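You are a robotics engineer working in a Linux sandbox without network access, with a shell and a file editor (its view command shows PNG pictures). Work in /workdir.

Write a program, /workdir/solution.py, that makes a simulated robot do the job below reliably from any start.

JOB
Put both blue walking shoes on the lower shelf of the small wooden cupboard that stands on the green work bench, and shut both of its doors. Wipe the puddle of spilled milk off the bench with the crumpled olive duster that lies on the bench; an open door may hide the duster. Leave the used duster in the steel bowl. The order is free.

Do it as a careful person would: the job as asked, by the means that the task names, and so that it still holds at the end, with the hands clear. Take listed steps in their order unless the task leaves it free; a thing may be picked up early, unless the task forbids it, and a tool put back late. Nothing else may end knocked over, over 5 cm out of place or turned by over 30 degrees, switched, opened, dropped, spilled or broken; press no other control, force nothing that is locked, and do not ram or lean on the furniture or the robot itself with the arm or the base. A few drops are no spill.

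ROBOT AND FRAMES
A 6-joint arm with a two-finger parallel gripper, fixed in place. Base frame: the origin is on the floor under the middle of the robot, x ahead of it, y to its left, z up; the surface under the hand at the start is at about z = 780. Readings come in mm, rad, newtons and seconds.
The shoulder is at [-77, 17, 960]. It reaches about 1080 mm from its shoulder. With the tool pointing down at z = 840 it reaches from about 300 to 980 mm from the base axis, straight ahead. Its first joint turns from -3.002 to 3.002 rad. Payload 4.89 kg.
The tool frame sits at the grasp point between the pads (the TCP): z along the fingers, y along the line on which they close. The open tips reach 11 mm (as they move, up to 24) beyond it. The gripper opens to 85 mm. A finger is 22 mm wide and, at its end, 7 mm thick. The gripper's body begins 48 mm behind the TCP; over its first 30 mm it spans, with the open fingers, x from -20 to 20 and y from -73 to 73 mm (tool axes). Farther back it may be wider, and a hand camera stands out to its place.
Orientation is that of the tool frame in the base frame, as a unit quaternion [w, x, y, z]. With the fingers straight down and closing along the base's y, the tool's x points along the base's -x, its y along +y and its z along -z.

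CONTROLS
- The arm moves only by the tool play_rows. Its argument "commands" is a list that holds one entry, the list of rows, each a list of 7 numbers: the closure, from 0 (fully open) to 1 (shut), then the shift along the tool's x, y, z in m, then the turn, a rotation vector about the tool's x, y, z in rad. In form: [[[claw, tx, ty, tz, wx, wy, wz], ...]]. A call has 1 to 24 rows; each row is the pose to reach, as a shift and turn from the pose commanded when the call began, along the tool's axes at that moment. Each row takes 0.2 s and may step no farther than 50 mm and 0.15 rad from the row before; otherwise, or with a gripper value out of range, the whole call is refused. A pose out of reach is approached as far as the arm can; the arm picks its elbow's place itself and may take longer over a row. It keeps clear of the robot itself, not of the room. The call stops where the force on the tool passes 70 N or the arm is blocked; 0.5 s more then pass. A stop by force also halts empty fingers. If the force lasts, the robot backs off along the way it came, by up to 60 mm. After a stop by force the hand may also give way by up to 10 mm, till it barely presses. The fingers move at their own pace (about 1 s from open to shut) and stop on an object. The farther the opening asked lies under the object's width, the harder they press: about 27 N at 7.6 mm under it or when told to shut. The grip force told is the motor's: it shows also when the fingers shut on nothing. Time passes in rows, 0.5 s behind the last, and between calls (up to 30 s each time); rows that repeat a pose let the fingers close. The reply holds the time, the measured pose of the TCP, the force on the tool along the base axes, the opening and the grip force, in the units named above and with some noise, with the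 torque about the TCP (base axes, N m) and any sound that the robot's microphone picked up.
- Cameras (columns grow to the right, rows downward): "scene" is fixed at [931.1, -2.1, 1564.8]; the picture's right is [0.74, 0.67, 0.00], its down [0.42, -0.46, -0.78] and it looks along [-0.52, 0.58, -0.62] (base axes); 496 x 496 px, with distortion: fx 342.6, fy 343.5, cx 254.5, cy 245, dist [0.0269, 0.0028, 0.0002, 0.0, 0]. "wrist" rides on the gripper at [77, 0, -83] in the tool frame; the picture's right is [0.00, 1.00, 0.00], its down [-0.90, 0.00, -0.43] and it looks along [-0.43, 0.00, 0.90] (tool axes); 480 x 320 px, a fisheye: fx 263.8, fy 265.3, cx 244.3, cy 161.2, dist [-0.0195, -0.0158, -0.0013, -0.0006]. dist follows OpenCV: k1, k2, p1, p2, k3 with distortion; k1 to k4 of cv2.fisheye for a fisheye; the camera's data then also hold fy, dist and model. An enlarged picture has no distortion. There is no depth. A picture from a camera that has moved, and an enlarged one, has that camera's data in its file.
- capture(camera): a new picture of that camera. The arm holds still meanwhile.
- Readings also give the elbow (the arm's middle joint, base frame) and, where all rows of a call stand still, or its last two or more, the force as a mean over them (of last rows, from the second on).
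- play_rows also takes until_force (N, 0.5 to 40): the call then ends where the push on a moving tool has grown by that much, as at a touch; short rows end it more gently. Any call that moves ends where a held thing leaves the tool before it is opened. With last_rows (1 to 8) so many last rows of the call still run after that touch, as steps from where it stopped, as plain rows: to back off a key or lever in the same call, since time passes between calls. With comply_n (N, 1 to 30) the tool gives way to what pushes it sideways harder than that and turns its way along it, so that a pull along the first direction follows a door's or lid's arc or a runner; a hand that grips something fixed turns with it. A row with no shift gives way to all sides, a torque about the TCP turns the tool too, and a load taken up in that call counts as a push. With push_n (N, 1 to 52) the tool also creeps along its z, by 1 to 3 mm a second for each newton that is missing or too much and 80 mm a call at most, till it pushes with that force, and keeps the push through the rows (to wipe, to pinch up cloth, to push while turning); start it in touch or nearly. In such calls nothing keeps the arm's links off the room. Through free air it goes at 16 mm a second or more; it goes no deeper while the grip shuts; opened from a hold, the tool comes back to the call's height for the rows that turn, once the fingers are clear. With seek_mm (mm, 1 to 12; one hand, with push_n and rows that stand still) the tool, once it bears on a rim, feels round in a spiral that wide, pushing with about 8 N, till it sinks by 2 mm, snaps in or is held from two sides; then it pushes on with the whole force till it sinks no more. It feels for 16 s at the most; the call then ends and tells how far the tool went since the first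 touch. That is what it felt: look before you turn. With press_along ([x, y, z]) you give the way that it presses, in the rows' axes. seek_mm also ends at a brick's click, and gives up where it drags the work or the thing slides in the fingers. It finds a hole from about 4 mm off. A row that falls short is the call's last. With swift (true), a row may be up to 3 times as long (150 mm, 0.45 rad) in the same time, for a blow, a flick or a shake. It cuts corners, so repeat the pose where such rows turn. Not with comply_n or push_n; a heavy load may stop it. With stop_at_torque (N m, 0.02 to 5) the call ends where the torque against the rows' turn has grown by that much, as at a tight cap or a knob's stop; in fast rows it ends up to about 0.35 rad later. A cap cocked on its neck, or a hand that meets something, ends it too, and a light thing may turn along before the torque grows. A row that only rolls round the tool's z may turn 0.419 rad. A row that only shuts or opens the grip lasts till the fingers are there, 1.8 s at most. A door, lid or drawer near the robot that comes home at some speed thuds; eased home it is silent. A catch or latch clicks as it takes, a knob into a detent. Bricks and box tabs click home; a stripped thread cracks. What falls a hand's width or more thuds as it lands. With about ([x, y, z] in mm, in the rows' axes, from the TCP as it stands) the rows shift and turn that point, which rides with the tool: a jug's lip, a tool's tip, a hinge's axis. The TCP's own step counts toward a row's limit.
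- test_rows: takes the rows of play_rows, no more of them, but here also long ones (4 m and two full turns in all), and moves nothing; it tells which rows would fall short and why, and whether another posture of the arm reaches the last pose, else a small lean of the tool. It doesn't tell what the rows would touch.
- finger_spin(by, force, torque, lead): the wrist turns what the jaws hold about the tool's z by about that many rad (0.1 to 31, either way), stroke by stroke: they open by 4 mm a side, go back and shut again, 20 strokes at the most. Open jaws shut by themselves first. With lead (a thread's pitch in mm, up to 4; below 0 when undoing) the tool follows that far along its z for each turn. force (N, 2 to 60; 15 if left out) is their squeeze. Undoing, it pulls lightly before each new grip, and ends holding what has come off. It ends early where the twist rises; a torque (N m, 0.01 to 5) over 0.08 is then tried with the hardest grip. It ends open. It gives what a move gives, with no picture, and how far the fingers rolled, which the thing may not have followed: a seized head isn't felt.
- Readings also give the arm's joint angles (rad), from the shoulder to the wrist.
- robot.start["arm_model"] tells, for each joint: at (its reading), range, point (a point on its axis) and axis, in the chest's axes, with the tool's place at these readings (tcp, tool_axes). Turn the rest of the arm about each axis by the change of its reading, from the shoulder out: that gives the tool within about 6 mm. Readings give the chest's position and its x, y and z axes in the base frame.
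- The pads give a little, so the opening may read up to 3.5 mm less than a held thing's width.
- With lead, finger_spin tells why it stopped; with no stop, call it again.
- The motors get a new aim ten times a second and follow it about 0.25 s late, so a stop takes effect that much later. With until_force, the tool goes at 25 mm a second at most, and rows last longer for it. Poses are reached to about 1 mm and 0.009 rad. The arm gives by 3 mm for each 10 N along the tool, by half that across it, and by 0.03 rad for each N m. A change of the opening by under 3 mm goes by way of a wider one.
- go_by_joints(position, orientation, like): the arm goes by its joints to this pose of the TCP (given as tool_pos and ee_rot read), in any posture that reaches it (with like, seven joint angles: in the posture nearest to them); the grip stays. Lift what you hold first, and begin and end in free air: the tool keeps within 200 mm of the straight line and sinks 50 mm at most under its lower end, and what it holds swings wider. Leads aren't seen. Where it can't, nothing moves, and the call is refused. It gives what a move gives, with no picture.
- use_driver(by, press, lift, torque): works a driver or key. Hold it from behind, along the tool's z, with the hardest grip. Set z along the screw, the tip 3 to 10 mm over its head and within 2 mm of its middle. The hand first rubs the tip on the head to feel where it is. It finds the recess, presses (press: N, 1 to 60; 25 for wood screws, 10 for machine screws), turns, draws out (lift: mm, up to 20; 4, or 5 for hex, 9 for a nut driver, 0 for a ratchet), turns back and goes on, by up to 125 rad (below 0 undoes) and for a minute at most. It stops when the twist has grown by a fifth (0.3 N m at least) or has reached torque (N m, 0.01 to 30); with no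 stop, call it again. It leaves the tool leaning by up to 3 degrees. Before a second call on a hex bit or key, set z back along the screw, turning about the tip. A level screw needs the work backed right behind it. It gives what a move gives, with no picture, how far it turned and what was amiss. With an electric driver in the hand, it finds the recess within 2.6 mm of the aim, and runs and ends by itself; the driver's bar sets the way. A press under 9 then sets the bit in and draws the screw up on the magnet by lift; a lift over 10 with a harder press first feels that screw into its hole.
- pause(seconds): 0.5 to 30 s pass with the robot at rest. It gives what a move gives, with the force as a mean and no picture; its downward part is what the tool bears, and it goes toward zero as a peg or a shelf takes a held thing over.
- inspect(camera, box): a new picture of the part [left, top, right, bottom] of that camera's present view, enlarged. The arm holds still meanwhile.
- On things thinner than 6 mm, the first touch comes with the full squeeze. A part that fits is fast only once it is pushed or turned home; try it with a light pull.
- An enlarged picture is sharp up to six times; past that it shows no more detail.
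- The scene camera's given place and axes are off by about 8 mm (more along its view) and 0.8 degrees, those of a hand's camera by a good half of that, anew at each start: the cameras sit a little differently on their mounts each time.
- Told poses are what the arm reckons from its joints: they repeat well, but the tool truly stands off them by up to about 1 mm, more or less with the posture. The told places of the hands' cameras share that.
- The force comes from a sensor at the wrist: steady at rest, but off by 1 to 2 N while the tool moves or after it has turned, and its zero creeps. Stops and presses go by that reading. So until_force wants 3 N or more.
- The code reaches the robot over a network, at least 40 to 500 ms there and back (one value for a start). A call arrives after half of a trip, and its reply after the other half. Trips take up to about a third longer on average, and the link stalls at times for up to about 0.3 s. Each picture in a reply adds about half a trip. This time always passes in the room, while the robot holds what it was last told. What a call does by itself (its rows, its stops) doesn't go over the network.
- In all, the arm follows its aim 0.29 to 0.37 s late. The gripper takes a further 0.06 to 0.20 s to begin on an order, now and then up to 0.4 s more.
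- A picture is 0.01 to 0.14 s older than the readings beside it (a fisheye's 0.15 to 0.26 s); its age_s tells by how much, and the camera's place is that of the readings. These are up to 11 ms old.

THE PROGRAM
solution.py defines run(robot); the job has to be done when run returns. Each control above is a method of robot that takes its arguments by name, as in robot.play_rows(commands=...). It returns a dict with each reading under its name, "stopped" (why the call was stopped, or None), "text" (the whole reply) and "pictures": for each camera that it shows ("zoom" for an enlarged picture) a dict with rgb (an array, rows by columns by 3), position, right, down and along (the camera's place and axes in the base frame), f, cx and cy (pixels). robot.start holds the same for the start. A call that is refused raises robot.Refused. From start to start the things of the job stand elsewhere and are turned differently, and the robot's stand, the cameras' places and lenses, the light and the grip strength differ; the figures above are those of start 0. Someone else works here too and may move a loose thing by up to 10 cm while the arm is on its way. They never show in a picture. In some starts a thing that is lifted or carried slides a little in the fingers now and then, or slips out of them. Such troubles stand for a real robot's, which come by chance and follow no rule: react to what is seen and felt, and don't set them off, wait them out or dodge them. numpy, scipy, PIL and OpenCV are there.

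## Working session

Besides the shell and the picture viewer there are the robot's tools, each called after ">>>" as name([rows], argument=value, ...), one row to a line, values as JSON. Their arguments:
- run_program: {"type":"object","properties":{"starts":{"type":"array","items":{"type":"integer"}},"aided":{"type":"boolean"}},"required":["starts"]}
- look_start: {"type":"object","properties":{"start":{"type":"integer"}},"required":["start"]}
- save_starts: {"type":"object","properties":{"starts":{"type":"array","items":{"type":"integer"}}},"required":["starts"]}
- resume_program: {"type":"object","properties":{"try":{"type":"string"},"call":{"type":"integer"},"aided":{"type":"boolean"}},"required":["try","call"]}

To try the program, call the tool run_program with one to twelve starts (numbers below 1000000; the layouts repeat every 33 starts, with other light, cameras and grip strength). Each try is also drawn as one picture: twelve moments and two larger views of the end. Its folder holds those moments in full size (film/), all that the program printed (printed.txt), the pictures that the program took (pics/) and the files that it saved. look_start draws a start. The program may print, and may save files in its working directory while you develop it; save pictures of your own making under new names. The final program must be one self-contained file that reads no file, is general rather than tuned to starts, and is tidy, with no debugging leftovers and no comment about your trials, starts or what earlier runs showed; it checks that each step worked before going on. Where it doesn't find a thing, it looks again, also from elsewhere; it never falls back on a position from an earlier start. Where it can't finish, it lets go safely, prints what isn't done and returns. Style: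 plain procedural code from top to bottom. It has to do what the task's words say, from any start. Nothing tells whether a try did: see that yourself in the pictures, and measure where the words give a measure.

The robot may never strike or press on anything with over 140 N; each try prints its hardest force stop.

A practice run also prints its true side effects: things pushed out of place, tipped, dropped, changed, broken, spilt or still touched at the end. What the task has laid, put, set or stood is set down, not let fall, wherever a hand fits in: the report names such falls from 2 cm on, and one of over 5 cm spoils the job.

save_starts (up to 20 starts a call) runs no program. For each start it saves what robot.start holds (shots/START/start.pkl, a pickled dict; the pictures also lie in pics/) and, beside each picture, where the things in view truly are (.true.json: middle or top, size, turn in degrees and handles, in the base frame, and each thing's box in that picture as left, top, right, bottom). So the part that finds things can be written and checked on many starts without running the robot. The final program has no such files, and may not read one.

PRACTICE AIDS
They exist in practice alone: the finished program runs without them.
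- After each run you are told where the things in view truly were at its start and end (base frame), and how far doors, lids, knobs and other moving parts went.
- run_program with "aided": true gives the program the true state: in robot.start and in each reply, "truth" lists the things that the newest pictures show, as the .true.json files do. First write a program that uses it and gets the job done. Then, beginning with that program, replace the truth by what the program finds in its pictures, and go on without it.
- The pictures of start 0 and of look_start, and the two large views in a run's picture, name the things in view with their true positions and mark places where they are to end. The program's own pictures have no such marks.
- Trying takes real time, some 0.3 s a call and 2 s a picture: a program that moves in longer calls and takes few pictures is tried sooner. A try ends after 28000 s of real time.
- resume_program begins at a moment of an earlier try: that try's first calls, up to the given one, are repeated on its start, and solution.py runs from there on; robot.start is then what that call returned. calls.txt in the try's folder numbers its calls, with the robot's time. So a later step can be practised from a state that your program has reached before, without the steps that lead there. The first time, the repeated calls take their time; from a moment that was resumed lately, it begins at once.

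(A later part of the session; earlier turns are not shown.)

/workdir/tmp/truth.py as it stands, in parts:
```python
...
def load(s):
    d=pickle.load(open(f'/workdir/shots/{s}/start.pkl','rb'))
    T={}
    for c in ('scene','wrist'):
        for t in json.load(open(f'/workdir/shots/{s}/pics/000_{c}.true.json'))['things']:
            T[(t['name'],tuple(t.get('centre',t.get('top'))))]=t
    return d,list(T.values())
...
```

```bash
cd /workdir && for r in 006 007 008; do echo $r; ls runs/${r}_start3 | tr '\n' ' '; ls runs/${r}_start3/pics | grep png | tr '\n' ' '; echo; done; cat runs/008_start3/printed.txt | cut -c1-200 | head -40; cat tmp/base.py | head -60
```

```text
006
calls.txt film film.png pics printed.txt solution.py 000_scene.png 000_wrist.png 005_zoom.png 008_zoom.png 010_zoom.png 013_zoom.png 015_zoom.png 019_wrist.png 020_zoom.png 024_zoom.png 027_zoom.png 029_zoom.png 032_zoom.png 034_zoom.png 038_wrist.png 039_zoom.png 042_wrist.png 046_zoom.png 050_zoom.png 051_wrist.png 053_zoom.png 054_wrist.png 057_wrist.png 058_zoom.png 
007
calls.txt film film.png pics printed.txt solution.py 059_zoom.png 060_scene.png 063_zoom.png 066_zoom.png 068_zoom.png 072_zoom.png 075_zoom.png 076_wrist.png 
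008
calls.txt film film.png pics printed.txt solution.py 060_zoom.png 061_scene.png 063_zoom.png 076_zoom.png 088_zoom.png 100_zoom.png 111_zoom.png 112_wrist.png 
t 88.1 pos [533.9, 165.4, 950.0] err [-0.1  0.4  0. ] [ 0.    -0.002  0.002] F [-0.4, 0.0, -1.2] T [0.01, -0.06, 0.01] w 4.8 9.7 q [0.07 0.1  0.   1.98 2.08 1.57 0.06]  [] []
    [{'centre': [526.0, 161.0, 914.0], 'corners': [[585.0, 135.0, 892.0], [569.0, 217.0, 892.0], [451.0, 155.0, 892.0], [451.0, 112.0, 871.0]], 'top_z': 958.0, 'lies_open': 0.2}, {'centre': [581.0, 16
t 90.2 pos [533.8, 165.4, 950.1] err [-0.2  0.4  0.1] [-0.    -0.004  0.002] F [-0.7, 0.3, -1.1] T [-0.05, -0.11, 0.0] w 4.8 9.5 q [0.07 0.1  0.   1.98 2.08 1.57 0.06]  ['mean force: [-0.67, 0.37, -1.
t 92.5 pos [533.8, 164.7, 819.3] err [-0.2 -0.3 -0.7] [-0.     0.002  0.   ] F [-0.3, -0.2, -0.5] T [0.03, -0.07, 0.03] w 4.8 9.6 q [0.06 0.32 0.   2.13 2.45 1.57 0.06]  [] []
t 94.4 pos [534.5, 164.5, 806.2] err [ 0.5 -0.5 11.2] [ 0.    -0.002 -0.   ] F [-0.5, 0.3, 1.9] T [-0.04, -0.03, -0.03] w 4.8 9.9 q [0.06 0.35 0.   2.14 2.49 1.57 0.06] stopped in row 4: the force on 
t 100.3 pos [493.1, 151.1, 805.7] err [-0.4  1.4 -0.5] [0.002 0.004 0.002] F [-0.6, 3.8, 5.7] T [-0.07, -0.01, -0.01] w 4.8 9.8 q [0.04 0.27 0.   2.26 2.53 1.57 0.04]  [] []
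t 106.3 pos [484.1, 165.3, 805.6] err [ 0.1  0.1 -0.1] [0.002 0.    0.004] F [0.5, 2.0, 3.2] T [0.02, 0.0, -0.03] w 4.8 9.9 q [0.07 0.26 0.   2.27 2.54 1.57 0.07]  [] []
t 110.0 pos [583.7, 161.4, 806.0] err [-0.3 -2.3  0.4] [-0.008 -0.002 -0.006] F [-0.5, -2.0, 3.8] T [-0.05, -0.07, -0.01] w 4.8 9.9 q [0.06 0.43 0.   2.   2.44 1.58 0.06]  [] []
t 112.4 pos [583.3, 161.7, 944.8] err [-0.4  0.3 -1.2] [ 0.004 -0.002  0.   ] F [-0.4, 0.3, -1.4] T [-0.03, -0.04, -0.03] w 4.8 9.8 q [0.05 0.21 0.   1.87 2.08 1.58 0.06]  [] []
t 114.2 pos [684.0, 164.9, 948.7] err [ 0.  -0.1 -1.3] [0.002 0.008 0.004] F [-0.8, 0.4, -1.0] T [-0.1, -0.1, -0.04] w 4.8 9.8 q [0.05 0.42 0.   1.56 1.98 1.57 0.04]  [] []
    [{'centre': [676.0, 161.0, 908.0], 'corners': [[730.0, 166.0, 892.0], [709.0, 211.0, 900.0], [611.0, 139.0, 869.0], [617.0, 124.0, 854.0]], 'top_z': 953.0, 'lies_open': 0.14}, {'centre': [725.0, 1
t 116.8 pos [535.0, 165.4, 950.0] err [1.  0.4 0. ] [-0.    -0.008 -0.002] F [-0.2, 0.4, -0.6] T [-0.05, -0.04, -0.04] w 4.8 9.1 q [0.07 0.1  0.   1.99 2.09 1.57 0.07]  [] []
t 119.1 pos [533.2, 164.6, 820.0] err [-0.8 -0.4  0. ] [-0.002  0.004 -0.   ] F [-0.2, 0.2, 0.1] T [-0.01, -0.03, 0.01] w 4.8 9.6 q [0.06 0.32 0.   2.14 2.46 1.57 0.07]  [] []
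t 121.0 pos [533.9, 164.7, 807.1] err [-0.1 -0.3 12.1] [-0.    -0.002  0.   ] F [-0.8, -0.1, 2.5] T [-0.01, 0.03, 0.0] w 4.8 9.7 q [0.06 0.35 0.   2.14 2.49 1.57 0.07] stopped in row 4: the force on t
t 127.0 pos [493.1, 150.7, 805.8] err [-0.4  1.  -1.3] [ 0.006 -0.002  0.   ] F [0.0, 2.3, 3.5] T [-0.02, -0.01, 0.0] w 4.8 9.8 q [0.04 0.27 0.   2.26 2.53 1.57 0.04]  [] []
t 133.1 pos [484.7, 165.0, 805.7] err [ 0.7 -0.2 -0.1] [-0.006  0.004  0.   ] F [0.1, 1.6, 2.2] T [0.0, -0.01, -0.01] w 4.8 9.4 q [0.08 0.27 0.   2.26 2.53 1.58 0.08]  [] []
t 136.9 pos [583.7, 161.9, 805.6] err [-0.3 -1.8 -0.1] [-0.004 -0.002  0.002] F [-0.8, -1.9, 3.8] T [-0.03, -0.08, -0.01] w 4.8 9.4 q [0.05 0.43 0.   2.   2.44 1.57 0.05]  [] []
t 139.2 pos [583.1, 162.6, 944.8] err [-0.6  0.7 -0.8] [0.004 0.    0.   ] F [0.2, 0.3, -1.0] T [-0.05, 0.02, -0.03] w 4.8 9.3 q [0.05 0.21 0.   1.87 2.08 1.57 0.05]  [] []
t 141.0 pos [684.7, 164.4, 949.6] err [ 0.7 -0.6 -0.4] [-0.     0.002  0.002] F [-0.4, 0.3, -0.5] T [-0.05, -0.09, -0.03] w 4.8 10.2 q [0.05 0.42 0.   1.56 1.98 1.57 0.05]  [] []
    [{'centre': [678.0, 160.0, 909.0], 'corners': [[723.0, 131.0, 906.0], [722.0, 200.0, 908.0], [641.0, 180.0, 888.0], [627.0, 117.0, 852.0]], 'top_z': 954.0, 'lies_open': 0.14}, {'centre': [730.0, 1
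t 143.7 pos [533.4, 166.0, 949.8] err [-0.6  1.  -0.2] [ 0.    -0.004 -0.006] F [0.1, 0.2, -0.2] T [-0.03, 0.03, -0.01] w 4.8 9.7 q [0.07 0.1  0.   1.99 2.08 1.57 0.07]  [] []
t 145.9 pos [533.8, 165.1, 820.6] err [-0.2  0.1  0.6] [-0.002  0.006 -0.002] F [-0.5, 0.4, -0.5] T [-0.05, -0.07, 0.01] w 4.8 9.7 q [0.07 0.32 0.   2.13 2.44 1.57 0.07]  [] []
t 147.9 pos [534.2, 165.1, 808.1] err [ 0.2  0.1 13.1] [-0.    -0.002  0.   ] F [-0.2, -0.3, 2.5] T [0.05, 0.01, 0.01] w 4.8 9.7 q [0.07 0.35 0.   2.14 2.48 1.57 0.07] stopped in row 4: the force on t
t 153.8 pos [493.1, 150.4, 805.9] err [-0.4  0.7 -2.2] [ 0.006 -0.002  0.004] F [-0.3, 1.2, 3.2] T [0.09, 0.02, 0.01] w 4.8 9.4 q [0.04 0.27 0.   2.26 2.54 1.56 0.03]  [] []
t 159.8 pos [484.6, 165.2, 806.0] err [ 0.6 -0.   0.1] [-0.002  0.002  0.004] F [0.7, 1.0, 3.3] T [0.17, 0.07, -0.03] w 4.8 8.9 q [0.07 0.27 0.   2.26 2.53 1.57 0.07]  [] []
t 163.6 pos [584.1, 161.6, 806.0] err [ 0.1 -2.1  0. ] [-0.006  0.    -0.006] F [0.4, -2.7, 3.9] T [0.11, 0.1, -0.02] w 4.8 9.9 q [0.05 0.43 0.   2.   2.44 1.58 0.06]  [] []
t 166.1 pos [583.5, 161.8, 945.2] err [-0.6  0.2 -0.8] [ 0.004 -0.002  0.   ] F [0.6, -0.2, -0.7] T [0.06, 0.09, -0.03] w 4.8 9.8 q [0.05 0.21 0.   1.87 2.08 1.57 0.06]  [] []
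t 167.8 pos [683.7, 165.0, 949.5] err [-0.3  0.  -0.5] [-0.002  0.002 -0.004] F [-0.6, -1.0, -0.1] T [0.15, -0.12, 0.01] w 4.8 10.1 q [0.05 0.42 0.   1.56 1.98 1.57 0.05]  [] []
    [{'centre': [679.0, 161.0, 908.0], 'corners': [[730.0, 148.0, 901.0], [697.0, 204.0, 904.0], [637.0, 175.0, 889.0], [641.0, 115.0, 851.0]], 'top_z': 955.0, 'lies_open': 0.13}, {'centre': [721.0, 1
t 170.4 pos [534.0, 164.4, 949.6] err [ 0.  -0.6 -0.4] [-0.002 -0.004  0.006] F [0.5, 0.4, 0.2] T [-0.05, 0.09, -0.03] w 4.8 9.8 q [0.06 0.1  0.   1.98 2.08 1.57 0.06]  [] []
t 172.8 pos [533.8, 165.4, 820.1] err [-0.2  0.4  0.1] [-0.     0.006 -0.   ] F [0.6, -0.2, 0.3] T [0.01, 0.07, 0.03] w 4.8 9.6 q [0.07 0.32 0.   2.13 2.44 1.57 0.06]  [] []
t 174.8 pos [534.3, 165.5, 807.2] err [ 0.3  0.5 12.2] [0. 0. 0.] F [-0.3, -0.4, 1.8] T [0.03, 0.01, -0.01] w 4.8 9.5 q [0.07 0.35 0.   2.13 2.48 1.57 0.06] stopped in row 4: the force on the tool cha
t 180.7 pos [493.8, 150.6, 806.3] err [ 0.3  0.9 -0.9] [ 0.008 -0.004 -0.004] F [-0.1, 2.6, 5.3] T [0.08, -0.02, -0.02] w 4.8 9.6 q [0.03 0.27 0.   2.26 2.54 1.56 0.04]  [] []
t 186.6 pos [483.9, 165.6, 806.6] err [-0.1  0.4  0.3] [ 0.    -0.002  0.006] F [0.3, 1.7, 2.7] T [0.0, 0.0, -0.04] w 4.8 9.8 q [0.07 0.26 0.   2.27 2.53 1.57 0.07]  [] []
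t 190.4 pos [583.8, 161.0, 806.2] err [-0.2 -2.7 -0.4] [-0.008  0.006 -0.002] F [-0.5, -2.6, 3.6] T [0.05, -0.01, -0.02] w 4.8 9.8 q [0.05 0.43 0.   2.   2.43 1.58 0.06]  [] []
t 192.7 pos [583.1, 161.5, 945.7] err [-0.7  0.5 -0.5] [ 0.004 -0.002 -0.   ] F [0.0, -0.2, -0.7] T [0.02, 0.0, -0.04] w 4.8 9.3 q [0.05 0.21 0.   1.86 2.07 1.57 0.06]  [] []
t 194.4 pos [684.1, 165.1, 949.7] err [ 0.1  0.1 -0.3] [-0.002  0.002 -0.002] F [-0.1, -0.4, -1.0] T [0.05, -0.02, -0.01] w 4.8 10.2 q [0.05 0.42 0.   1.56 1.98 1.57 0.05]  [] []
    [{'centre': [678.0, 162.0, 908.0], 'corners': [[729.0, 158.0, 908.0], [693.0, 203.0, 904.0], [630.0, 167.0, 874.0], [652.0, 111.0, 857.0]], 'top_z': 955.0, 'lies_open': 0.13}, {'centre': [704.0, 1
import numpy as np, cv2, pickle, time
from scipy.spatial.transform import Rotation as Rot
S={}
def quat_R(q): return Rot.from_quat([q[1],q[2],q[3],q[0]]).as_matrix()
def note(r):
    S['r']=r
    if 'truth' in r and r['truth']: S['truth']=r['truth']
    return r
def init(robot):
    S['robot']=robot; r=note(robot.start)
    S['p']=np.array(r['tool_pos']);S['R']=quat_R(r['ee_rot']);S['g']=0.0
def sync():
    r=S['r'];S['p']=np.array(r['tool_pos']);S['R']=quat_R(r['ee_rot'])
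def tool_R(heading,tilt,flip):
    """heading deg: direction to which the fingers lean; flip: camera on the far/top side"""
    h,t=np.radians(heading),np.radians(tilt)
    f=np.array([np.cos(h),np.sin(h),0]);up=np.array([0,0,1.])
    z=f*np.sin(t)-up*np.cos(t); x=-(f*np.cos(t)+up*np.sin(t))
    if flip:x=-x
    return np.column_stack([x,np.cross(z,x),z])
def go(p=None,R=None,g=None,step=45,turn=0.14,hold=0,say=False,**kw):
    p=S['p'] if p is None else np.array(p,float); R=S['R'] if R is None else R
    if g is not None:S['g']=g
    p0,R0=S['p'],S['R']; w=Rot.from_matrix(R0.T@R).as_rotvec()
    n=int(max(1,np.ceil(np.linalg.norm(p-p0)/step),np.ceil(np.linalg.norm(w)/turn)))
    P=[(p0+(p-p0)*k/n,R0@Rot.from_rotvec(w*k/n).as_matrix()) for k in range(1,n+1)]
    P+=[P[-1]]*hold
    return path(P,say=say,**kw)
def path(P,say=False,**kw):
    for i in range(0,len(P),24):
        rows=[[S['g'],*(S['R'].T@(a-S['p'])/1000),*Rot.from_matrix(S['R'].T@b).as_rotvec()] for a,b in P[i:i+24]]
        r=note(S['robot'].play_rows(commands=[[[float(v) for v in x] for x in rows]],**kw))
        S['p'],S['R']=P[i:i+24][-1]
        e=np.array(r['tool_pos'])-S['p']; ew=Rot.from_matrix(quat_R(r['ee_rot'])@S['R'].T).as_rotvec()
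        if say: print(r['text'])
        print('t %.1f pos'%r['time_s'],r['tool_pos'],'err',e.round(1),ew.round(3),'F',r['contact_force'],'T',r['wrist_torque'],'w',r['width'],r['grasp_force'],'q',np.round(r['joint angles'],2),(r['stopped'] or '')[:90],[l for l in r['text'].split('\n') if l.split(':')[0] not in ('time_s','tool_pos','ee_rot','contact_force','wrist_torque','width','grasp_force','joint angles','elbow','chest position','chest axes') and not l.startswith('joints allow') and not l.startswith('stopped')],[k for k in r if k not in S['robot'].start and not k.startswith('joints allow')])
        if r['stopped'] or np.linalg.norm(e)>6: sync(); return r
    return r
def frame(T):
    L=np.array([t for t in T if t['name'].startswith('left small')][0]['pivot'])
    R=np.array([t for t in T if t['name'].startswith('right small')][0]['pivot'])
    o=(L+R)/2; u=(R-L)/np.linalg.norm(R-L); v=np.array([-u[1],u[0],0])
    return o,np.array([u,v,[0,0,1]]).T,np.degrees(np.arctan2(u[1],u[0]))
def project(p,X):
    R=np.column_stack([p['right'],p['down'],p['along']]);Y=(np.asarray(X,float)-p['position'])@R
    return np.array([p['cx']+p['f']*Y[0]/Y[2],p['cy']+p['f']*Y[1]/Y[2]])
def zoom(X,half=60,show=None):
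    u=project(S['robot'].start['pictures']['scene'],X).clip(half,496-half)
    r=S['robot'].inspect(camera='scene',box=[int(u[0]-half),int(u[1]-half),int(u[0]+half),int(u[1]+half)])
    T=r.get('truth') or []
    if T: S['truth']=T
    if show: print('   ',[{k:v for k,v in t.items() if k in('centre','yaw','tilt','foot_top_z','now','top_z','corners','lies_open')} for t in T if show in t['name']])
    return r
def hd(h): return np.array([np.cos(np.radians(h)),np.sin(np.radians(h)),0])
```

```bash
cd /workdir && P=runs/008_start3/pics; python3 - <<'EOF'
import cv2,numpy as np
P='/workdir/runs/008_start3/pics/'
ims=[cv2.resize(cv2.imread(P+n+'.png'),(400,400)) for n in ('060_zoom','063_zoom','076_zoom','088_zoom','100_zoom','111_zoom')]
w=[cv2.resize(cv2.imread(f),(600,400)) for f in ('/workdir/runs/006_start3/pics/057_wrist.png',P+'112_wrist.png')]
cv2.imwrite('/workdir/tmp/a.png',np.vstack([np.hstack(ims[:3]),np.hstack(ims[3:]),np.hstack(w)]))
EOF
grep -n -i "milk\|puddle\|spill" runs/008_start3/calls.txt runs/008_start3/printed.txt | head -5; python3 -c "
import json;print([ (t['name'],[k for k in t if k not in ('name',)]) for t in json.load(open('/workdir/shots/3/pics/000_scene.true.json'))['things']])" | cut -c1-1500
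```

```text
[('walking shoe', ['centre', 'size', 'yaw', 'tilt', 'foot_top_z', 'box']), ('small cupboard lower shelf', ['top', 'size', 'yaw']), ('walking shoe', ['centre', 'size', 'yaw', 'tilt', 'foot_top_z', 'box']), ('left small cupboard door', ['centre', 'handles', 'moves', 'axis', 'pivot', 'now', 'shut_open', 'box']), ('right small cupboard door', ['centre', 'handles', 'moves', 'axis', 'pivot', 'now', 'shut_open', 'box']), ('olive duster', ['centre', 'corners', 'top_z', 'own_corners', 'lies_open', 'box']), ('steel water bowl', ['centre', 'size', 'yaw', 'tilt', 'foot_top_z', 'box'])]
```

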